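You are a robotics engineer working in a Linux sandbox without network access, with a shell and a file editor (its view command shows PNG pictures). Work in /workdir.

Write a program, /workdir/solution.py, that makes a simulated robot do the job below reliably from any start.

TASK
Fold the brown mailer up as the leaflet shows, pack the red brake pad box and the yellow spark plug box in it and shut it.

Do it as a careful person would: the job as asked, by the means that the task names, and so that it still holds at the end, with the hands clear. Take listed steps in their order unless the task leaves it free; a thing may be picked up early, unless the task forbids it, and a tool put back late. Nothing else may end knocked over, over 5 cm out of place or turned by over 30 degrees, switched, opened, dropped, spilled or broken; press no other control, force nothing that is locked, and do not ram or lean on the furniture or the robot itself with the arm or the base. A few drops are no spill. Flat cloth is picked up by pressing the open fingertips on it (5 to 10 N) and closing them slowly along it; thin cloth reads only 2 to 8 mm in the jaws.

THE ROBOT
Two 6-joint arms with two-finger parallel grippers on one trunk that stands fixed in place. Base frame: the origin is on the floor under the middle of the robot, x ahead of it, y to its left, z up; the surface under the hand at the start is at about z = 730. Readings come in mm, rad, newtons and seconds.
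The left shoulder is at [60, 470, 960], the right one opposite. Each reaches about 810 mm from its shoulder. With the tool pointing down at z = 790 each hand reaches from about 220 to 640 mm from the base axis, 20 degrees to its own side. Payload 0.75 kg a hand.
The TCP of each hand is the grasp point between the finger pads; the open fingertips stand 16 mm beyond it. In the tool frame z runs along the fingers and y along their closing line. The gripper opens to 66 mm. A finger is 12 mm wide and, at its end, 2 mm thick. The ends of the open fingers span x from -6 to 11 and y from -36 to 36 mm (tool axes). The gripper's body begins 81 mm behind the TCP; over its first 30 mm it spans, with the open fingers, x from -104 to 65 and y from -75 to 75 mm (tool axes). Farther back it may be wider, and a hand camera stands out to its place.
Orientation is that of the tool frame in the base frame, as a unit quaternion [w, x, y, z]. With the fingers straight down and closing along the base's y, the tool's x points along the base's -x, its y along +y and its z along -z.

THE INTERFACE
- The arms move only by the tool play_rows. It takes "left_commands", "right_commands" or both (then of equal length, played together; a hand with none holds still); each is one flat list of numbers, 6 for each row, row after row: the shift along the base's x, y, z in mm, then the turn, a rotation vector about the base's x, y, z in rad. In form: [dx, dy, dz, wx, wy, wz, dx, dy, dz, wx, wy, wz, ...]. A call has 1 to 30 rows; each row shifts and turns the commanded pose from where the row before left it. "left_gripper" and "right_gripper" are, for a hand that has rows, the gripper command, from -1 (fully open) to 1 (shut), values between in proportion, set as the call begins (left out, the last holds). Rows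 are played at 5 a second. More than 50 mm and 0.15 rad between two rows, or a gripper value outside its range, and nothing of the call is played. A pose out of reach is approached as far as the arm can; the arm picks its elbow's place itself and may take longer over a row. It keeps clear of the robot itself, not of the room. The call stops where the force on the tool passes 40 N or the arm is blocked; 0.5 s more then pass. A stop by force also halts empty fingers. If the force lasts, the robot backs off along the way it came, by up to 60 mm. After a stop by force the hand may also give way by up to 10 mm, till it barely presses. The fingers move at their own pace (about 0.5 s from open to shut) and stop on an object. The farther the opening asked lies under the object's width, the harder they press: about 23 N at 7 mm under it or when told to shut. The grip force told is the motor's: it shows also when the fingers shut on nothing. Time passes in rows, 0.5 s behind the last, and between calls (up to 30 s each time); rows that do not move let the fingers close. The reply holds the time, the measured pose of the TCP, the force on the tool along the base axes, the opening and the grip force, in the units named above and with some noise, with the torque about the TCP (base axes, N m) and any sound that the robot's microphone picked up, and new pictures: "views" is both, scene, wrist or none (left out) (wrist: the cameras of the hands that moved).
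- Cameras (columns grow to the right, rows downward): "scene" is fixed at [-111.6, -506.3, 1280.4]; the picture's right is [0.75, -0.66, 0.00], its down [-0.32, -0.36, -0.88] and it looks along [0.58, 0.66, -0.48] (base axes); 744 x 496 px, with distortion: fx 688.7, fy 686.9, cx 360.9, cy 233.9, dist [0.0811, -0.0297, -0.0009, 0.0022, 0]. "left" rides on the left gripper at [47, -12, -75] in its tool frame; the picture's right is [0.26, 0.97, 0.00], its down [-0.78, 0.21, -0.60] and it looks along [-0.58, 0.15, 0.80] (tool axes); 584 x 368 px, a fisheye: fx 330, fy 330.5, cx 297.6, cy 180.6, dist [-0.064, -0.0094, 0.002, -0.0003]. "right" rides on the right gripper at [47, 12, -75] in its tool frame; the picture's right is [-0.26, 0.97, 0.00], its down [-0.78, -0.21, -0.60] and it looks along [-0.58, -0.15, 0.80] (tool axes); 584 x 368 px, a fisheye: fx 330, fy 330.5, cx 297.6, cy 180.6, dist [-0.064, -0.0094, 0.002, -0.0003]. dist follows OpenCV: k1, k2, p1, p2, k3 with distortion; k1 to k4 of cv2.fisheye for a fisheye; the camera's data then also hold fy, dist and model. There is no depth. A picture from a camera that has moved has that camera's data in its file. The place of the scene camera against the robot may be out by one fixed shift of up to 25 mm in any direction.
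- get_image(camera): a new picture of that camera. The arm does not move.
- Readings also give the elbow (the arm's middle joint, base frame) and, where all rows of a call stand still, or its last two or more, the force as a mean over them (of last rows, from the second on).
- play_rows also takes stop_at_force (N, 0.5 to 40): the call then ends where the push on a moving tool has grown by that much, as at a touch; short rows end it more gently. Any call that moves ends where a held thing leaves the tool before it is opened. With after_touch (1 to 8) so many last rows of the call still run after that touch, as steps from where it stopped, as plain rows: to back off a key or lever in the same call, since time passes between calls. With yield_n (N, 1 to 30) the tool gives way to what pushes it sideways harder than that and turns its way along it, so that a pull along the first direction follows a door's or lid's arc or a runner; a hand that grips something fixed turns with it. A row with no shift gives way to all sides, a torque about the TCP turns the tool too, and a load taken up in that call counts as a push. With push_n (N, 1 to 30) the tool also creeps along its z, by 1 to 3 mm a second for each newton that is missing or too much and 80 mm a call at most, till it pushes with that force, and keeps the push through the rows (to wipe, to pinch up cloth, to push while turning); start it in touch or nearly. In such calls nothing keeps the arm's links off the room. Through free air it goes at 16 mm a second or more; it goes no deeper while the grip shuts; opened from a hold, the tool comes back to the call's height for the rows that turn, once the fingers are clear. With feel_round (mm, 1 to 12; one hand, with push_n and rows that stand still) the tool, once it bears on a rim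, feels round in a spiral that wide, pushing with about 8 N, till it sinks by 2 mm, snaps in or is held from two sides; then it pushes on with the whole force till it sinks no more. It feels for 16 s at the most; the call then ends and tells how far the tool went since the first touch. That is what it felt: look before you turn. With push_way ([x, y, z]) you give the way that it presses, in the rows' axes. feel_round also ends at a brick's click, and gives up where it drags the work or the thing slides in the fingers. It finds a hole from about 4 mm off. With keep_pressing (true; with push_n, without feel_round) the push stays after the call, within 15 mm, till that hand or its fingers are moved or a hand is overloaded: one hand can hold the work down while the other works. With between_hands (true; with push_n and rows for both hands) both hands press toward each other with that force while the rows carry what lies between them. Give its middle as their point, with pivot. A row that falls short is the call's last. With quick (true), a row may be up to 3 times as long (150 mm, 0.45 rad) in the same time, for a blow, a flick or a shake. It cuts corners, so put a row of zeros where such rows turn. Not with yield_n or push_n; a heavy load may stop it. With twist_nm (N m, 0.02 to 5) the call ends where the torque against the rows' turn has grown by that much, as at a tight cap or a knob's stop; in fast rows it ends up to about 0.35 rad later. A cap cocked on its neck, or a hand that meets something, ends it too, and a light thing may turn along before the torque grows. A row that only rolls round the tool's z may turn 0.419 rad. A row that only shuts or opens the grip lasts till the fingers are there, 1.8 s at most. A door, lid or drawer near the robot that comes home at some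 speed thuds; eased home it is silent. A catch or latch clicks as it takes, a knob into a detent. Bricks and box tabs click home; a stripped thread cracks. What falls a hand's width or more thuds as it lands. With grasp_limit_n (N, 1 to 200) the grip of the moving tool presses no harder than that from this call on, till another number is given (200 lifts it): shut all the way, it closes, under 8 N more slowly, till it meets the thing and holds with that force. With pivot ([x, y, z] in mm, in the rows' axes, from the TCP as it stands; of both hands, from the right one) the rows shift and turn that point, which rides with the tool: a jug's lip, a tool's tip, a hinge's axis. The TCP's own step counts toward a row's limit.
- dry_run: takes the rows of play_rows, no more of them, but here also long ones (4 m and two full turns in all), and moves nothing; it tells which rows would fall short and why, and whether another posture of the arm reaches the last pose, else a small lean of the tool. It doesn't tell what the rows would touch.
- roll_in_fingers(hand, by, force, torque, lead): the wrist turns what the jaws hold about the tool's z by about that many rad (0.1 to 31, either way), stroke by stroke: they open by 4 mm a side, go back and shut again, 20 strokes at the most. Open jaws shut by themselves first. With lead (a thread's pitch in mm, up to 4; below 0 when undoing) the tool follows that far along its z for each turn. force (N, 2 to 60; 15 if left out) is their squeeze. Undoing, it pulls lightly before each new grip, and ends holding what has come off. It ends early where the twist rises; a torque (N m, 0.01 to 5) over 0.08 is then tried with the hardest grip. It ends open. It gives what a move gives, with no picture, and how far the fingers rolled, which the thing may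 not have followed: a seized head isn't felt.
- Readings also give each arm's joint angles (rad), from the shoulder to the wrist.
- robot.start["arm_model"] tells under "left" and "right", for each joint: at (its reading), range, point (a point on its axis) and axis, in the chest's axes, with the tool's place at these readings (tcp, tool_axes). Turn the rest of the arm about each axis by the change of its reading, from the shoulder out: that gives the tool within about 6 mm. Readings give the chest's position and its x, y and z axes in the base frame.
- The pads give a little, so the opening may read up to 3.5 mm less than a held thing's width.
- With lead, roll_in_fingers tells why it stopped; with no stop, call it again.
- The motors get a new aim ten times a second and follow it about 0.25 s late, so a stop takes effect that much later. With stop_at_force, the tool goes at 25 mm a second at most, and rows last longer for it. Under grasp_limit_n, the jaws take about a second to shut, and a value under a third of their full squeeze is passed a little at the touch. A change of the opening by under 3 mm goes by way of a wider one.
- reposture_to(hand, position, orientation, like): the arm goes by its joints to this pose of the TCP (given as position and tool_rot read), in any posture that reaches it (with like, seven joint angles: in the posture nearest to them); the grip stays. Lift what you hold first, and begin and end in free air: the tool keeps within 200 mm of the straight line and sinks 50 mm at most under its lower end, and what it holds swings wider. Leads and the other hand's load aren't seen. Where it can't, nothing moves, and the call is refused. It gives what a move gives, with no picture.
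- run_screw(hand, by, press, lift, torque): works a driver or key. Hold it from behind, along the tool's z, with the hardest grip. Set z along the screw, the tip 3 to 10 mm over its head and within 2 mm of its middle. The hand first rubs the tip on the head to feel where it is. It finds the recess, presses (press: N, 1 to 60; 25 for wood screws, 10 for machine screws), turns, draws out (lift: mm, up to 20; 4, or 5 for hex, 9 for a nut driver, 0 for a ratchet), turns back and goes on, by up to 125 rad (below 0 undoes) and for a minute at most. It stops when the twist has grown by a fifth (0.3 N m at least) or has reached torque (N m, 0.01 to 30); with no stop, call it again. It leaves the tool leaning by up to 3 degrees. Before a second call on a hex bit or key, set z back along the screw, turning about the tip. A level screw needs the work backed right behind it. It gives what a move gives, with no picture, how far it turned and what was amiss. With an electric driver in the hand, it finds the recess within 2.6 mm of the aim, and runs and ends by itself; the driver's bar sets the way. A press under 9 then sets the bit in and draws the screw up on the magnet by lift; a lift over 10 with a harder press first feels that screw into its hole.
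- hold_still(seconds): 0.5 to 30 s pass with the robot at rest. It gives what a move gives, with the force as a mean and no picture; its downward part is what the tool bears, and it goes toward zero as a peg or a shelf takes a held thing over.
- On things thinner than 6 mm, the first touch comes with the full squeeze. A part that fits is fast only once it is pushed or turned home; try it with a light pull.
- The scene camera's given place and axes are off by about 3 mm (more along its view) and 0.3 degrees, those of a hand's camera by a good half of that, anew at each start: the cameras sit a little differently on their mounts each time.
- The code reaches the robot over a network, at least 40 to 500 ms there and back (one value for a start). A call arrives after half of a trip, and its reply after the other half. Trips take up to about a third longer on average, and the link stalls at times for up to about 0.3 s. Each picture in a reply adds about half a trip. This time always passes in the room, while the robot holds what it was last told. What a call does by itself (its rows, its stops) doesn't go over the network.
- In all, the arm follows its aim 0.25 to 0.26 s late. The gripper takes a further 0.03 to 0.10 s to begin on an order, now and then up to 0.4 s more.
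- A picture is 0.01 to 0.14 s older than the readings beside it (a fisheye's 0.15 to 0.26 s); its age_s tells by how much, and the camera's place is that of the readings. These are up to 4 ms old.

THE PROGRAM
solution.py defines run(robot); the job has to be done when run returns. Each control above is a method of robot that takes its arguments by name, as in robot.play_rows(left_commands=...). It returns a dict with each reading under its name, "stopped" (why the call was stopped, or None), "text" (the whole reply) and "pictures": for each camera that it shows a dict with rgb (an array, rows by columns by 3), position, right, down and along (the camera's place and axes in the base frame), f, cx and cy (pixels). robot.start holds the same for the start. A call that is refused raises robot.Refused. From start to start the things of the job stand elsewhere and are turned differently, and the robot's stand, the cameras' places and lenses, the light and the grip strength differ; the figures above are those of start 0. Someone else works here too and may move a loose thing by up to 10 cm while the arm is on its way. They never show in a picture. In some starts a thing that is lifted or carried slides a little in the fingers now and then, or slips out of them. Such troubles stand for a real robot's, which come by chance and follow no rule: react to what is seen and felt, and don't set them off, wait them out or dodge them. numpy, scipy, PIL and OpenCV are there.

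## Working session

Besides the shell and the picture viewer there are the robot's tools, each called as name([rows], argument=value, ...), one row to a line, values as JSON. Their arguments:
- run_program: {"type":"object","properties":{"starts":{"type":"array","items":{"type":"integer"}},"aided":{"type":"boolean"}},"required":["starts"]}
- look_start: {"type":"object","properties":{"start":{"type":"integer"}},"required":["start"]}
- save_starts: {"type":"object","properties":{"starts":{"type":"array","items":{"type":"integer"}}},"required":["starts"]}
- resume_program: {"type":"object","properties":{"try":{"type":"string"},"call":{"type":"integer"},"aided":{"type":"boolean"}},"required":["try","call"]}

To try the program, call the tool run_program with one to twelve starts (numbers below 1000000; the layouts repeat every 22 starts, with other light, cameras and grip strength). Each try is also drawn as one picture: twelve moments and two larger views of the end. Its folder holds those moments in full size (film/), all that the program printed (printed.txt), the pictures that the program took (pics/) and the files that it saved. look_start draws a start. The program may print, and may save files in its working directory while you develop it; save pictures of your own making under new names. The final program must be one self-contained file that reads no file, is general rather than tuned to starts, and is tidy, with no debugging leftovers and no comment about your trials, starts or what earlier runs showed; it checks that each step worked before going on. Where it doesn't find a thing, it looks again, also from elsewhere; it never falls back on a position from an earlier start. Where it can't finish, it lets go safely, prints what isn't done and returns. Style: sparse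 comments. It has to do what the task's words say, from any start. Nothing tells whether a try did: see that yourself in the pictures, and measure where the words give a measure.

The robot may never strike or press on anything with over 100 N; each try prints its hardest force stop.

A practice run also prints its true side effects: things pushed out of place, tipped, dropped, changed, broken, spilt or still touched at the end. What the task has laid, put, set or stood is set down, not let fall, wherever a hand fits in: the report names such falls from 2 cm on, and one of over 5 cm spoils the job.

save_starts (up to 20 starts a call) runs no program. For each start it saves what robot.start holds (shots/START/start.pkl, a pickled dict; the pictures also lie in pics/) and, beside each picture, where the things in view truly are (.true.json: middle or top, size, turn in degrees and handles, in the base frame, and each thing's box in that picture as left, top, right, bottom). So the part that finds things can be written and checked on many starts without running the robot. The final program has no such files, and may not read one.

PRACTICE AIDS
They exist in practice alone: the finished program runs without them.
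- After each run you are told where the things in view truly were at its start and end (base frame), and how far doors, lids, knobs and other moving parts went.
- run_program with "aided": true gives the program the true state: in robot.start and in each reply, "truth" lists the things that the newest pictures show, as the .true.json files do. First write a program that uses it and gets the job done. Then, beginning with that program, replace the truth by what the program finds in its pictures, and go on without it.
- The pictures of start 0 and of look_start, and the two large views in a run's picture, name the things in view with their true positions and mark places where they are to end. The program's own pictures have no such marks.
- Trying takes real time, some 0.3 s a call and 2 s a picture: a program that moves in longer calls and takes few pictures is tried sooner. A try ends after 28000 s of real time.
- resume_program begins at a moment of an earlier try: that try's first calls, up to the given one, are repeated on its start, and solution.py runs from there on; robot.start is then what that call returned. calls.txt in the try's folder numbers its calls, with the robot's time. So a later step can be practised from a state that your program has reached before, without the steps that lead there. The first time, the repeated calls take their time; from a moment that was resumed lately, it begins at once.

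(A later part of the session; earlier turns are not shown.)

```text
truly, at the start (base frame, mm): brown mailer middle [328.0, -27.0, 731.0], turned -87.0 degrees; red brake pad box middle [493.0, -239.0, 741.0], turned 5.0 degrees; brown mailer inside top [332.0, -27.0, 733.0], turned -87.0 degrees; yellow spark plug box middle [530.0, -318.0, 741.0], turned -104.0 degrees; blue jet kit box middle [321.0, -304.0, 739.0], turned -75.0 degrees; round orange lens middle [305.0, -400.0, 754.0], turned -90.0 degrees; round orange lens middle [405.0, -400.0, 754.0], turned -90.0 degrees; brown mailer right inner wall middle [336.0, -214.0, 731.0], turned to -0.0 degrees (shut 90.0, open 0.0); brown mailer right wall top middle [335.0, -182.0, 731.0], turned to -0.0 degrees (shut 90.0, open 0.0); brown mailer right outer wall middle [333.0, -150.0, 731.0], turned to -0.0 degrees (shut 90.0, open 0.0); chrome reflector bowl middle [370.0, -485.0, 741.0], turned -90.0 degrees; brown mailer right back ear middle [412.0, -136.0, 731.0], turned to 0.0 degrees (shut 90.0, open 0.0); brown mailer right front ear middle [254.0, -143.0, 731.0], turned to -0.0 degrees (shut 90.0, open 0.0); large white bulb middle [280.0, -517.0, 757.0], turned -90.0 degrees; brown mailer right lid wing middle [492.0, -123.0, 731.0], turned to 0.0 degrees (shut 90.0, open 0.0); brown mailer left front ear middle [243.0, 81.0, 731.0], turned to -0.0 degrees (shut 90.0, open 0.0)
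truly, at the end (base frame, mm): brown mailer middle [500.0, 240.0, 52.0], turned 10.0 degrees; red brake pad box middle [493.0, -239.0, 741.0], turned 5.0 degrees; brown mailer inside top [500.0, 242.0, 48.0], turned 10.0 degrees; yellow spark plug box middle [530.0, -318.0, 741.0], turned -104.0 degrees; mailer leaflet middle [735.0, -40.0, 863.0], turned -91.0 degrees; blue jet kit box middle [321.0, -304.0, 739.0], turned -75.0 degrees; round orange lens middle [405.0, -400.0, 754.0], turned -90.0 degrees; round orange lens middle [305.0, -400.0, 754.0], turned -90.0 degrees
truly, parts that move: brown mailer right inner wall turns from 90 (shut) to 0 (open) degrees: -0 at the start, -0 to 0.7 on the way, 0.6 at the end; brown mailer right wall top turns from 90 (shut) to 0 (open) degrees: -0 at the start, -0 to 0.7 on the way, 0.6 at the end; brown mailer right outer wall turns from 90 (shut) to 0 (open) degrees: -0 at the start, -0 to 0.6 on the way, 0.3 at the end; brown mailer right back ear turns from 90 (shut) to 0 (open) degrees: 0 at the start, -11.1 to 0 on the way, -1.3 at the end; brown mailer right front ear turns from 90 (shut) to 0 (open) degrees: -0 at the start, -0 to 0.3 on the way, 0.3 at the end; brown mailer right lid wing turns from 90 (shut) to 0 (open) degrees: 0 at the start, 0 to 0.5 on the way, 0.4 at the end; brown mailer left front ear turns from 90 (shut) to 0 (open) degrees: -0 at the start, -0 to 38.8 on the way, 38.8 at the end; brown mailer front wall turns from 90 (shut) to 0 (open) degrees: 0 at the start, 0 to 4.8 on the way, 3.7 at the end
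front wall: the mailer is not found
front wall: out of reach
trouble front wall not done 115

start 124: the program ran to its end; ended at 1080 s after 328 calls; force stops 0; side effects: none; picture: runs/060_start124/film.png
truly, at the start (base frame, mm): brown mailer middle [358.0, -12.0, 731.0], turned -85.0 degrees; red brake pad box middle [581.0, -228.0, 741.0], turned -62.0 degrees; brown mailer inside top [362.0, -12.0, 733.0], turned -85.0 degrees; yellow spark plug box middle [470.0, -263.0, 741.0], turned 36.0 degrees; round orange lens middle [355.0, -350.0, 754.0], turned -90.0 degrees; brown mailer left outer wall middle [347.0, 110.0, 731.0], turned to -0.0 degrees (shut 90.0, open 0.0); round orange lens middle [455.0, -350.0, 754.0], turned -90.0 degrees; brown mailer left wall top middle [344.0, 142.0, 731.0], turned to -0.0 degrees (shut 90.0, open 0.0); blue jet kit box middle [333.0, -276.0, 739.0], turned -87.0 degrees; brown mailer left front ear middle [269.0, 93.0, 731.0], turned to -0.0 degrees (shut 90.0, open 0.0); brown mailer left back ear middle [426.0, 107.0, 731.0], turned to 0.0 degrees (shut 90.0, open 0.0); brown mailer right inner wall middle [375.0, -198.0, 731.0], turned to -0.0 degrees (shut 90.0, open 0.0); brown mailer front wall middle [278.0, -19.0, 731.0], turned to 0.0 degrees (shut 90.0, open 0.0); brown mailer left inner wall middle [341.0, 174.0, 731.0], turned to -0.0 degrees (shut 90.0, open 0.0); brown mailer back wall middle [438.0, -5.0, 731.0], turned to -0.0 degrees (shut 90.0, open 0.0); brown mailer right wall top middle [372.0, -166.0, 731.0], turned to -0.0 degrees (shut 90.0, open 0.0)
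truly, at the end (base frame, mm): brown mailer right wall top middle [360.0, -62.0, 789.0], turned to 93.9 degrees (shut 90.0, open 0.0); brown mailer left wall top middle [385.0, 117.0, 789.0], turned to 93.6 degrees (shut 90.0, open 0.0); brown mailer right outer wall middle [360.0, -65.0, 761.0], turned to 89.5 degrees (shut 90.0, open 0.0); brown mailer left outer wall middle [386.0, 120.0, 761.0], turned to 89.5 degrees (shut 90.0, open 0.0); brown mailer right lid wing middle [364.0, -53.0, 766.0], turned to 92.2 degrees (shut 90.0, open 0.0); brown mailer left lid wing middle [387.0, 108.0, 766.0], turned to 90.3 degrees (shut 90.0, open 0.0); brown mailer right inner wall middle [361.0, -58.0, 761.0], turned to 85.3 degrees (shut 90.0, open 0.0); brown mailer left inner wall middle [385.0, 113.0, 761.0], turned to 85.7 degrees (shut 90.0, open 0.0); brown mailer lid middle [375.0, 27.0, 787.0], turned to 92.9 degrees (shut 90.0, open 0.0); blue jet kit box middle [333.0, -276.0, 739.0], turned -87.0 degrees; brown mailer front wall middle [322.0, 34.0, 760.0], turned to 90.9 degrees (shut 90.0, open 0.0); brown mailer tuck flap middle [325.0, 34.0, 759.0], turned to 86.5 degrees (shut 90.0, open 0.0); brown mailer back wall middle [424.0, 20.0, 761.0], turned to 89.7 degrees (shut 90.0, open 0.0); round orange lens middle [355.0, -350.0, 754.0], turned -90.0 degrees; round orange lens middle [455.0, -350.0, 754.0], turned -90.0 degrees; chrome reflector bowl middle [420.0, -435.0, 741.0], turned -90.0 degrees
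truly, parts that move: brown mailer left outer wall turns from 90 (shut) to 0 (open) degrees: -0 at the start, -0 to 90.4 on the way, 89.5 at the end; brown mailer left wall top turns from 90 (shut) to 0 (open) degrees: -0 at the start, -0.1 to 98.5 on the way, 93.6 at the end; brown mailer left front ear turns from 90 (shut) to 0 (open) degrees: -0 at the start, -14.5 to 151.3 on the way, 89.4 at the end; brown mailer left back ear turns from 90 (shut) to 0 (open) degrees: 0 at the start, -15.2 to 149.6 on the way, 89.4 at the end; brown mailer right inner wall turns from 90 (shut) to 0 (open) degrees: -0 at the start, -0 to 109.1 on the way, 85.3 at the end; brown mailer front wall turns from 90 (shut) to 0 (open) degrees: 0 at the start, 0 to 140.9 on the way, 90.9 at the end; brown mailer left inner wall turns from 90 (shut) to 0 (open) degrees: -0 at the start, -0 to 110.1 on the way, 85.7 at the end; brown mailer back wall turns from 90 (shut) to 0 (open) degrees: -0 at the start, -0 to 141.3 on the way, 89.7 at the end

start 129: the program ran to its end; ended at 1015 s after 341 calls; force stops 0; side effects: none; picture: runs/060_start129/film.png
truly, at the start (base frame, mm): brown mailer middle [292.0, -18.0, 731.0], turned -108.0 degrees; red brake pad box middle [461.0, -256.0, 741.0], turned -98.0 degrees; brown mailer inside top [295.0, -19.0, 733.0], turned -108.0 degrees; yellow spark plug box middle [346.0, -253.0, 741.0], turned -89.0 degrees; round orange lens middle [355.0, -350.0, 754.0], turned -90.0 degrees; round orange lens middle [255.0, -350.0, 754.0], turned -90.0 degrees; chrome reflector bowl middle [320.0, -435.0, 741.0], turned -90.0 degrees; large white bulb middle [230.0, -467.0, 757.0], turned -90.0 degrees; red reflector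 button middle [310.0, -507.0, 737.0], turned -90.0 degrees; blue jet kit box middle [249.0, -268.0, 739.0], turned -83.0 degrees; black lamp housing middle [435.0, -485.0, 744.0], turned -90.0 degrees; small orange bulb middle [230.0, -515.0, 754.0], turned -90.0 degrees; bulb rack middle [230.0, -515.0, 737.0], turned -90.0 degrees; wide red lens middle [345.0, -600.0, 757.0], turned -90.0 degrees; small orange bulb middle [230.0, -563.0, 754.0], turned -90.0 degrees; brown mailer right inner wall middle [233.0, -195.0, 731.0], turned to -0.0 degrees (shut 90.0, open 0.0)
truly, at the end (base frame, mm): brown mailer right wall top middle [371.0, -53.0, 789.0], turned to 94.1 degrees (shut 90.0, open 0.0); brown mailer left wall top middle [390.0, 126.0, 789.0], turned to 93.2 degrees (shut 90.0, open 0.0); brown mailer right outer wall middle [371.0, -57.0, 761.0], turned to 89.5 degrees (shut 90.0, open 0.0); brown mailer left outer wall middle [391.0, 129.0, 761.0], turned to 89.5 degrees (shut 90.0, open 0.0); brown mailer right lid wing middle [374.0, -45.0, 766.0], turned to 91.7 degrees (shut 90.0, open 0.0); brown mailer left lid wing middle [391.0, 118.0, 766.0], turned to 89.6 degrees (shut 90.0, open 0.0); brown mailer right inner wall middle [372.0, -49.0, 761.0], turned to 85.2 degrees (shut 90.0, open 0.0); brown mailer left inner wall middle [390.0, 122.0, 761.0], turned to 86.1 degrees (shut 90.0, open 0.0); brown mailer lid middle [382.0, 36.0, 787.0], turned to 92.3 degrees (shut 90.0, open 0.0); brown mailer front wall middle [330.0, 42.0, 760.0], turned to 90.1 degrees (shut 90.0, open 0.0); brown mailer tuck flap middle [333.0, 42.0, 759.0], turned to 87.2 degrees (shut 90.0, open 0.0); blue jet kit box middle [249.0, -268.0, 739.0], turned -83.0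 degrees; brown mailer back wall middle [432.0, 31.0, 761.0], turned to 90.4 degrees (shut 90.0, open 0.0); round orange lens middle [355.0, -350.0, 754.0], turned -90.0 degrees; round orange lens middle [255.0, -350.0, 754.0], turned -90.0 degrees; chrome reflector bowl middle [320.0, -435.0, 741.0], turned -90.0 degrees
truly, parts that move: brown mailer right inner wall turns from 90 (shut) to 0 (open) degrees: -0 at the start, -0.1 to 110 on the way, 85.2 at the end; brown mailer right wall top turns from 90 (shut) to 0 (open) degrees: -0 at the start, -0 to 98.2 on the way, 94.1 at the end; brown mailer right back ear turns from 90 (shut) to 0 (open) degrees: 0 at the start, -1.7 to 149.3 on the way, 89.4 at the end; brown mailer right outer wall turns from 90 (shut) to 0 (open) degrees: -0 at the start, -0 to 90.4 on the way, 89.5 at the end; brown mailer right lid wing turns from 90 (shut) to 0 (open) degrees: 0 at the start, -6 to 156.8 on the way, 91.7 at the end; brown mailer right front ear turns from 90 (shut) to 0 (open) degrees: -0 at the start, -14.1 to 151.7 on the way, 89.4 at the end; brown mailer back wall turns from 90 (shut) to 0 (open) degrees: -0 at the start, -0 to 141.5 on the way, 90.4 at the end; brown mailer front wall turns from 90 (shut) to 0 (open) degrees: 0 at the start, 0 to 141.1 on the way, 90.1 at the end

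start 130: the program ran to its end; ended at 1067 s after 336 calls; force stops 0; side effects: none; picture: runs/060_start130/film.png
truly, at the start (base frame, mm): brown mailer middle [345.0, 72.0, 731.0], turned -109.0 degrees; red brake pad box middle [519.0, -231.0, 741.0], turned 104.0 degrees; brown mailer inside top [349.0, 71.0, 733.0], turned -109.0 degrees; yellow spark plug box middle [537.0, -140.0, 741.0], turned 107.0 degrees; brown mailer front wall middle [269.0, 99.0, 731.0], turned to 0.0 degrees (shut 90.0, open 0.0); brown mailer left front ear middle [308.0, 204.0, 731.0], turned to -0.0 degrees (shut 90.0, open 0.0); brown mailer left outer wall middle [386.0, 187.0, 731.0], turned to -0.0 degrees (shut 90.0, open 0.0); brown mailer left wall top middle [396.0, 218.0, 731.0], turned to -0.0 degrees (shut 90.0, open 0.0); blue jet kit box middle [272.0, -208.0, 739.0], turned -56.0 degrees; round orange lens middle [305.0, -300.0, 754.0], turned -90.0 degrees; brown mailer back wall middle [421.0, 45.0, 731.0], turned to -0.0 degrees (shut 90.0, open 0.0); brown mailer left back ear middle [457.0, 152.0, 731.0], turned to 0.0 degrees (shut 90.0, open 0.0); brown mailer right inner wall middle [283.0, -104.0, 731.0], turned to -0.0 degrees (shut 90.0, open 0.0); brown mailer left inner wall middle [407.0, 248.0, 731.0], turned to -0.0 degrees (shut 90.0, open 0.0); brown mailer right wall top middle [293.0, -74.0, 731.0], turned to -0.0 degrees (shut 90.0, open 0.0); round orange lens middle [405.0, -300.0, 754.0], turned -90.0 degrees
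truly, at the end (base frame, mm): brown mailer right wall top middle [374.0, -49.0, 789.0], turned to 93.9 degrees (shut 90.0, open 0.0); brown mailer left wall top middle [403.0, 129.0, 789.0], turned to 93.1 degrees (shut 90.0, open 0.0); brown mailer right outer wall middle [373.0, -52.0, 761.0], turned to 89.5 degrees (shut 90.0, open 0.0); brown mailer right lid wing middle [377.0, -41.0, 766.0], turned to 88.9 degrees (shut 90.0, open 0.0); brown mailer left outer wall middle [403.0, 133.0, 761.0], turned to 89.5 degrees (shut 90.0, open 0.0); brown mailer right inner wall middle [374.0, -45.0, 761.0], turned to 85.4 degrees (shut 90.0, open 0.0); brown mailer left lid wing middle [403.0, 121.0, 766.0], turned to 89.3 degrees (shut 90.0, open 0.0); brown mailer left inner wall middle [402.0, 126.0, 761.0], turned to 86.2 degrees (shut 90.0, open 0.0); blue jet kit box middle [272.0, -208.0, 739.0], turned -56.0 degrees; brown mailer lid middle [390.0, 40.0, 787.0], turned to 92.5 degrees (shut 90.0, open 0.0); round orange lens middle [305.0, -300.0, 754.0], turned -90.0 degrees; brown mailer front wall middle [338.0, 48.0, 760.0], turned to 90.4 degrees (shut 90.0, open 0.0); brown mailer tuck flap middle [340.0, 48.0, 759.0], turned to 87.0 degrees (shut 90.0, open 0.0); round orange lens middle [405.0, -300.0, 754.0], turned -90.0 degrees; brown mailer back wall middle [439.0, 32.0, 761.0], turned to 90.2 degrees (shut 90.0, open 0.0); chrome reflector bowl middle [370.0, -385.0, 741.0], turned -90.0 degrees
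truly, parts that move: brown mailer front wall turns from 90 (shut) to 0 (open) degrees: 0 at the start, 0 to 141.2 on the way, 90.4 at the end; brown mailer left front ear turns from 90 (shut) to 0 (open) degrees: -0 at the start, -15.1 to 149.6 on the way, 89.4 at the end; brown mailer left outer wall turns from 90 (shut) to 0 (open) degrees: -0 at the start, -0.3 to 90.4 on the way, 89.5 at the end; brown mailer left wall top turns from 90 (shut) to 0 (open) degrees: -0 at the start, -0 to 98 on the way, 93.1 at the end; brown mailer back wall turns from 90 (shut) to 0 (open) degrees: -0 at the start, -0 to 141.2 on the way, 90.2 at the end; brown mailer left back ear turns from 90 (shut) to 0 (open) degrees: 0 at the start, -14.8 to 137 on the way, 89.4 at the end; brown mailer right inner wall turns from 90 (shut) to 0 (open) degrees: -0 at the start, -0 to 109.5 on the way, 85.4 at the end; brown mailer left inner wall turns from 90 (shut) to 0 (open) degrees: -0 at the start, -0 to 109.8 on the way, 86.2 at the end
```

```bash
cd /workdir && ls && wc -l src/*.py
```

```text
dev.py
lg.sh
log.txt
mk.sh
mont.py
pics
runs
shots
sm.sh
solution.py
src
src_056
st.sh
start0
tmp
  142 src/base.py
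  112 src/debug.py
   10 src/exp.py
   32 src/exp_cal.py
   43 src/mailer.py
  168 src/rig.py
   33 src/rig0.py
   75 src/rig1.py
  598 src/steps.py
  165 src/steps_crack.py
  249 src/vision.py
 1627 total
```

```bash
cd /workdir && cat src/base.py src/rig.py src/mailer.py
```

```text
import re
from collections import namedtuple
from contextlib import suppress
from functools import partial
from itertools import product

import cv2
import numpy as np
from scipy.ndimage import map_coordinates
from scipy.optimize import least_squares
from scipy.spatial.transform import Rotation as Rot

HANDS = ('left', 'right')
SIGN = {'left': 1, 'right': -1}
EX, EY, EZ = np.eye(3)


def vec(*a):
    return np.array(a, float)


def unit(v):
    return np.asarray(v, float) / np.linalg.norm(v)


def rot(v):
    return Rot.from_rotvec(v).as_matrix()


def rotvec(R):
    return Rot.from_matrix(R).as_rotvec()


def pose(R, p):
    T = np.eye(4)
    T[:3, :3], T[:3, 3] = R, p
    return T


def inv(T):
    return pose(T[:3, :3].T, -T[:3, :3].T @ T[:3, 3])


def apply(T, P):
    return np.asarray(P, float) @ T[:3, :3].T + T[:3, 3]


def axes(z, x):
    """Tool orientation with the fingers along z and the camera side nearest to x."""
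    z = unit(z)
    x = unit(x - np.dot(x, z) * z)
    return np.stack([x, np.cross(z, x), z], 1)


def blend(A, B, t):
    return pose(rot(t * rotvec(B[:3, :3] @ A[:3, :3].T)) @ A[:3, :3], A[:3, 3] + t * (B[:3, 3] - A[:3, 3]))


def read_pose(reply, hand):
    w, x, y, z = reply[hand + '_tool_rot']
    return pose(Rot.from_quat([x, y, z, w]).as_matrix(), reply[hand + '_position'])


UPPER, FORE, TOOL, BEND = 305.9, 300.0, 199.7, 0.1974
LIMITS = vec((-3.05, 3.05), (-1.81, 1.22), (0.035, 3.1), (-3.05, 3.05), (-1.83, 2.19), (-3.05, 3.05))


def shoulder(hand):
    return vec(60, 470 * SIGN[hand], 960)


def joints_for(hand, T):
    """Joint angles for a tool pose and the reach that is left over (mm)."""
    s = SIGN[hand]
    w = T[:3, 3] - TOOL * T[:3, 2] - shoulder(hand)
    az, r, d = np.arctan2(w[1], w[0]), np.hypot(w[0], w[1]), np.linalg.norm(w)
    spare = UPPER + FORE - d
    d = min(d, UPPER + FORE - 1e-3)
    up = np.arctan2(r, w[2]) - np.arccos(np.clip((UPPER ** 2 + d * d - FORE ** 2) / (2 * UPPER * d), -1, 1))
    fore = np.arctan2(r - UPPER * np.sin(up), w[2] - UPPER * np.cos(up)) % (2 * np.pi)
    L = (rot(az * EZ) @ rot(fore * EY)).T @ T[:3, :3]
    a, b, c = Rot.from_matrix(L).as_euler('ZYZ')
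    return vec(-s * az, up - BEND, fore - up + BEND, -s * a, b, -s * c), spare


def pose_for(hand, q):
    s = SIGN[hand]
    Rz, up, fore = rot(-s * q[0] * EZ), q[1] + BEND, q[1] + q[2]
    wrist = shoulder(hand) + Rz @ vec(UPPER * np.sin(up) + FORE * np.sin(fore), 0, UPPER * np.cos(up) + FORE * np.cos(fore))
    R = Rz @ Rot.from_euler('YZY', (fore, -s * q[3], q[4])).as_matrix() @ rot(-s * q[5] * EZ)
    return pose(R, wrist + TOOL * R[:, 2])


def jacobian(hand, q, point):
    """How a point that rides with the tool moves with each joint (mm per rad)."""
    s = SIGN[hand]
    Rz, root = rot(-s * q[0] * EZ), shoulder(hand)
    elbow = root + UPPER * Rz @ rot((q[1] + BEND) * EY) @ EZ
    fore = Rz @ rot((q[1] + q[2]) * EY) @ EZ
    wrist, bend = elbow + FORE * fore, rot(-s * q[3] * fore) @ Rz @ EY
    ways = (-s * EZ, Rz @ EY, Rz @ EY, -s * fore, bend, -s * rot(q[4] * bend) @ fore)
    return np.cross(ways, point - np.array([root, root, elbow, wrist, wrist, wrist])).T


def twist(x):
    """A small pose from a shift (mm) and a turn (in mm at a 200 mm lever)."""
    return pose(rot(np.asarray(x[3:6]) / 200), x[:3])


def planar(x):
    """A shift (mm) and a turn (degrees) on the table."""
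    return pose(rot(np.radians(x[2]) * EZ), (x[0], x[1], 0))


def untwist(T):
    return np.r_[T[:3, 3], 200 * rotvec(T[:3, :3])]


class ArmModel:
    """Maps the pose that an arm reads to where its tool truly is: joint offsets, stand and camera mount."""
    PRIOR = np.r_[[6] * 6, 3, 3, 3, 1.5, 1.5, 1.5, 2, 2, 2, 0.7, 0.7, 0.7]
    CENTRE = pose(np.eye(3), (330, 0, 780))

    def __init__(self, hand):
        self.hand, self.x = hand, np.zeros(18)

    def stand(self, x):
        return self.CENTRE @ twist(x[6:12]) @ inv(self.CENTRE)

    def true(self, T, x=None):
        x = self.x if x is None else x
        q = joints_for(self.hand, T)[0]
        return self.stand(x) @ pose_for(self.hand, q + x[:6] / 200) @ inv(pose_for(self.hand, q)) @ T

    def read(self, T):
        T = inv(self.stand(self.x)) @ T
        q = joints_for(self.hand, T)[0]
        return pose_for(self.hand, q - self.x[:6] / 200) @ inv(pose_for(self.hand, q)) @ T

    def camera(self, T, C, x=None):
        x = self.x if x is None else x
        return self.true(T, x) @ inv(T) @ C @ twist(x[12:])


TIP = pose(np.eye(3), (2.5, 0, 16))
PLAY = vec(2.8, 11.5, 6.5, 3.2, 3.1, 3.3) / 1000
GIVE = vec(0, 3.3, 1.0, 0, 10, 0) / 1000
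STIFF = vec(43, 265, 227, 10, 37, 10.4) * 1000


def sag(hand, q):
    """How far gravity pulls each joint from its aim."""
    elbow = UPPER * np.sin(q[1] + BEND)
    fore = FORE * np.sin(q[1] + q[2])
    out = 80 * (np.sin(q[1] + q[2]) * np.cos(q[4]) + np.cos(q[1] + q[2]) * np.sin(q[4]) * np.cos(q[3]))
    wrist = 80 * (np.cos(q[1] + q[2]) * np.sin(q[4]) + np.sin(q[1] + q[2]) * np.cos(q[4]) * np.cos(q[3]))
    return GIVE * 9.81e-3 * vec(0, 2.1 * elbow + 1.3 * fore + 0.9 * out, 1.3 * fore + 0.9 * out, 0, 0.9 * wrist, 0)


class Hand:
    """One arm. Poses are those of the point midway between the fingertips, as it truly stands."""

    def __init__(self, name, reply):
        self.name, self.sign, self.model = name, SIGN[name], ArmModel(name)
        self.slack, self.grip, self.green = np.zeros(6), -1.0, (-0.18, -0.2, 90)
        self.take(reply)
        self.cmd = self.drive(self.reading)
        self.aim, self.goal = self.now, self.reading

    def take(self, reply):
        self.reading = read_pose(reply, self.name)
        self.opening = reply[self.name + '_opening']
        self.force = vec(*reply[self.name + '_contact_force'])

    @property
    def now(self):
        return self.model.true(self.reading) @ TIP

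    def drive(self, T):
        q = joints_for(self.name, T)[0]
        return pose_for(self.name, q + PLAY * self.slack - sag(self.name, q)) @ inv(pose_for(self.name, q)) @ T

    def row(self, G):
        T = self.model.read(G @ inv(TIP))
        step = joints_for(self.name, T)[0] - joints_for(self.name, self.goal)[0]
        self.slack = np.clip(self.slack + step / 0.0012, -1, 1)
        A, B = self.cmd, self.drive(T)
        self.cmd = line(A, B, 49, 0.148)[0]
        self.aim, self.goal = G, T
        return np.r_[self.cmd[:3, 3] - A[:3, 3], rotvec(self.cmd[:3, :3] @ A[:3, :3].T)]

    def pressing(self, G, force):
        """The aim that makes the soft joints press with this force when the tips stand at G."""
        q = joints_for(self.name, self.model.read(G @ inv(TIP)))[0]
        T = pose_for(self.name, q)
        give = jacobian(self.name, q, (T @ TIP)[:3, 3]).T @ force / STIFF
        return G @ inv(T @ TIP) @ pose_for(self.name, q + give) @ TIP

    def trim(self):
        """In free air, what is left between aim and reading is an error in the tracked command."""
        self.cmd = self.drive(self.reading)
        self.goal = self.reading

    def settle(self):
        self.slack[:] = 0
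        self.trim()
        self.aim = self.now


def line(A, B, step=30, turn=0.11):
    n = max(np.linalg.norm(B[:3, 3] - A[:3, 3]) / step, np.linalg.norm(rotvec(B[:3, :3] @ A[:3, :3].T)) / turn)
    n = max(1, int(np.ceil(n - 1e-6)))
    return [blend(A, B, (i + 1) / n) for i in range(n)]


def swing(hand, A, B, step=40, turn=0.13):
    """A straight path on which the tool turns the way that its wrist can follow."""
    a, b = (joints_for(hand.name, T @ inv(TIP))[0] for T in (A, B))
    at = lambda t: pose(pose_for(hand.name, a + t * (b - a))[:3, :3], A[:3, 3] + t * (B[:3, 3] - A[:3, 3]))
    rough = [at(t)[:3, :3] for t in np.linspace(0, 1, 7)]
    n = 1 + int(max(np.linalg.norm(B[:3, 3] - A[:3, 3]) / step, *(6 * np.linalg.norm(rotvec(Q @ P.T)) / turn for P, Q in zip(rough, rough[1:]))))
    return [at(i / n) for i in range(1, n)] + [B]


def swings(hand, points):
    return [T for A, B in zip([hand.aim, *points], points) for T in swing(hand, A, B)]


# The gripper as boxes round the fingertips' frame: tips, fingers, rail, the two cameras, motor.
BODY = vec(((-14, -42, -45), (14, 42, 0)), ((-32, -56, -91), (23, 56, -45)), ((-41, -75, -121), (26, 75, -91)),
           ((25, -29, -116), (63, 29, -88)), ((-123, -23, -156), (-32, 23, -111)), ((-35, -36, -250), (30, 36, -121)))
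CORNERS = np.array([corner for box in BODY for corner in product(*box.T)])


def crowding(hand, path, obstacles):
    """How far a path falls short of room toward obstacle points, the robot's base, the leaflet and the arm's limits."""
    short = 0
    for T in path:
        q, spare = joints_for(hand.name, T @ inv(TIP))
        P, (x, _, z) = apply(inv(T), obstacles)[:, None], apply(T, CORNERS).T
        gap = np.linalg.norm(np.maximum(0, np.maximum(BODY[:, 0] - P, P - BODY[:, 1])), axis=2).min()
        rooms = vec(gap, spare - 15, np.maximum(x - 179, z - 838).min(), (435 + z / 4 - x).min(), 100 * np.minimum(q - LIMITS[:, 0], LIMITS[:, 1] - q).min(), 60 * q[4])
        short += (np.maximum(0, 18 - rooms) ** 2).sum()
    return short


def through(A, points, step=30, turn=0.11):
    path = []
    for B in points:
        path += line(A, B, step, turn)
        A = B
    return path


def moved(T, d):
    return pose(T[:3, :3], T[:3, 3] + d)


class Trouble(Exception):
    pass


class Rig:
    def __init__(self, robot):
        self.robot, self.reply, self.clicks = robot, robot.start, 0
        self.left, self.right = self.hands = [Hand(h, robot.start) for h in HANDS]

    def play(self, paths, grips=None, free=(), still=0, views='none', **options):
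        """Plays the paths together. Hands named in free end clear of everything."""
        n = max(len(p) for p in paths.values()) + still
        rest = {hand: path + path[-1:] * (n - len(path)) for hand, path in paths.items()}
        for hand, grip in (grips or {}).items():
            hand.grip = grip
        while n:
            args = {}
            for hand, path in rest.items():
                args[hand.name + '_commands'] = [float(x) for G in path[:30] for x in hand.row(G)]
                args[hand.name + '_gripper'] = float(hand.grip)
            self.take(self.robot.play_rows(**args, views=views if n <= 30 else 'none', **options))
            stop, played = self.reply['stopped'] or '', min(n, 30)
            if stop or any('out of reach' in key for key in self.reply):
                rest = {hand: rest.get(hand, [hand.aim] * n) for hand in self.hands}
                for hand in self.hands if stop else paths:
                    hand.settle()
                if 'left the tool' not in stop:
                    self.noted(paths)
                    raise Trouble(stop or 'out of reach')
                played = min(n - 1, int(re.search(r'\d+', stop).group()))
            self.noted(paths)
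            n -= played
            rest = {hand: path[played:] for hand, path in rest.items()}
        for hand in free:
            if np.linalg.norm((hand.now - hand.aim)[:3, 3]) > 14:
                raise Trouble('the %s hand is held up' % hand.name)
            hand.trim()

    def take(self, reply):
        self.reply = reply
        self.clicks += 'click' in str(reply.get('heard'))
        for hand in self.hands:
            hand.take(reply)

    def wait(self, seconds):
        self.take(self.robot.hold_still(seconds=seconds))

    def noted(self, paths):
        pass

    def go(self, hand, *points, step=30, turn=0.11, grip=None, free=False, **options):
        return self.play({hand: through(hand.aim, points, step, turn)}, None if grip is None else {hand: grip}, [hand] * free, **options)


TABLE, CARD = 730, 3.0
WALL_U, EAR_V, SIDE_V, TOP_V, INNER_V, LID_U, WING_V, TUCK_U = 51.5, 90, 93.4, 151.5, 158, 109.5, 81.3, 209.1


def mirrored(half):
    return half + [(u, -v) for u, v in half[::-1]]


def make_panels():
    """name: (parent, point on the crease, way from the crease across the panel, outline in the flat blank)."""
    ear = [(54, 90), (54, 133), (58, 137), (92, 137), (107, 111), (107.5, 90)]
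    panels = {
        'floor': (None, None, None, mirrored([(-WALL_U, SIDE_V), (WALL_U, SIDE_V)])),
        'front': ('floor', (-WALL_U, 0), (-1, 0), mirrored([(-100, 3), (-103, 8), (-LID_U, 10), (-LID_U, EAR_V), (-WALL_U, EAR_V)])),
        'back': ('floor', (WALL_U, 0), (1, 0), mirrored([(WALL_U, EAR_V), (LID_U, EAR_V)])),
        'lid': ('back', (LID_U, 0), (1, 0), mirrored([(LID_U, 82.5), (TUCK_U, 82.5)])),
        'tuck': ('lid', (TUCK_U, 0), (1, 0), mirrored([(TUCK_U, 77.5), (244, 77.5), (253, 75), (259.5, 68.5), (262, 59.5)]))}
    for side, s in SIGN.items():
        for name, parent, v, outline in (
                ('front ear', 'front', EAR_V, [(-u, v) for u, v in ear[::-1]]),
                ('back ear', 'back', EAR_V, ear),
                ('outer', 'floor', SIDE_V, [(-52, SIDE_V), (-52, TOP_V), (52, TOP_V), (52, SIDE_V)]),
                ('top', side + ' outer', TOP_V, [(-49, TOP_V), (-48.5, INNER_V), (48.5, INNER_V), (49, TOP_V)]),
                ('inner', side + ' top', INNER_V, [(-48.5, INNER_V), (-46, 214.5), (-9, 214.5), (-8, 217.5), (8, 217.5), (9, 214.5), (46, 214.5), (48.5, INNER_V)]),
                ('wing', 'lid', WING_V, [(112, WING_V), (112, 88), (116, 99), (124, 110), (138, 122), (155, 131.5), (185.5, 131.5), (203.4, WING_V)])):
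            panels[side + ' ' + name] = (parent, (0, s * v), (0, s), [(a, s * b) for a, b in outline[::s]])
    return panels


PANELS = make_panels()
CREASES = list(PANELS)[1:]


def panel_poses(angles):
    """Takes points of the flat blank to the floor's frame, for crease angles in degrees."""
    poses = {'floor': np.eye(4)}
    for name in CREASES:
        parent, point, way, _ = PANELS[name]
        R, p = rot(np.radians(angles.get(name, 0)) * vec(way[1], -way[0], 0)), vec(*point, CARD / 2)
        poses[name] = poses[parent] @ pose(R, p - R @ p)
    return poses
```

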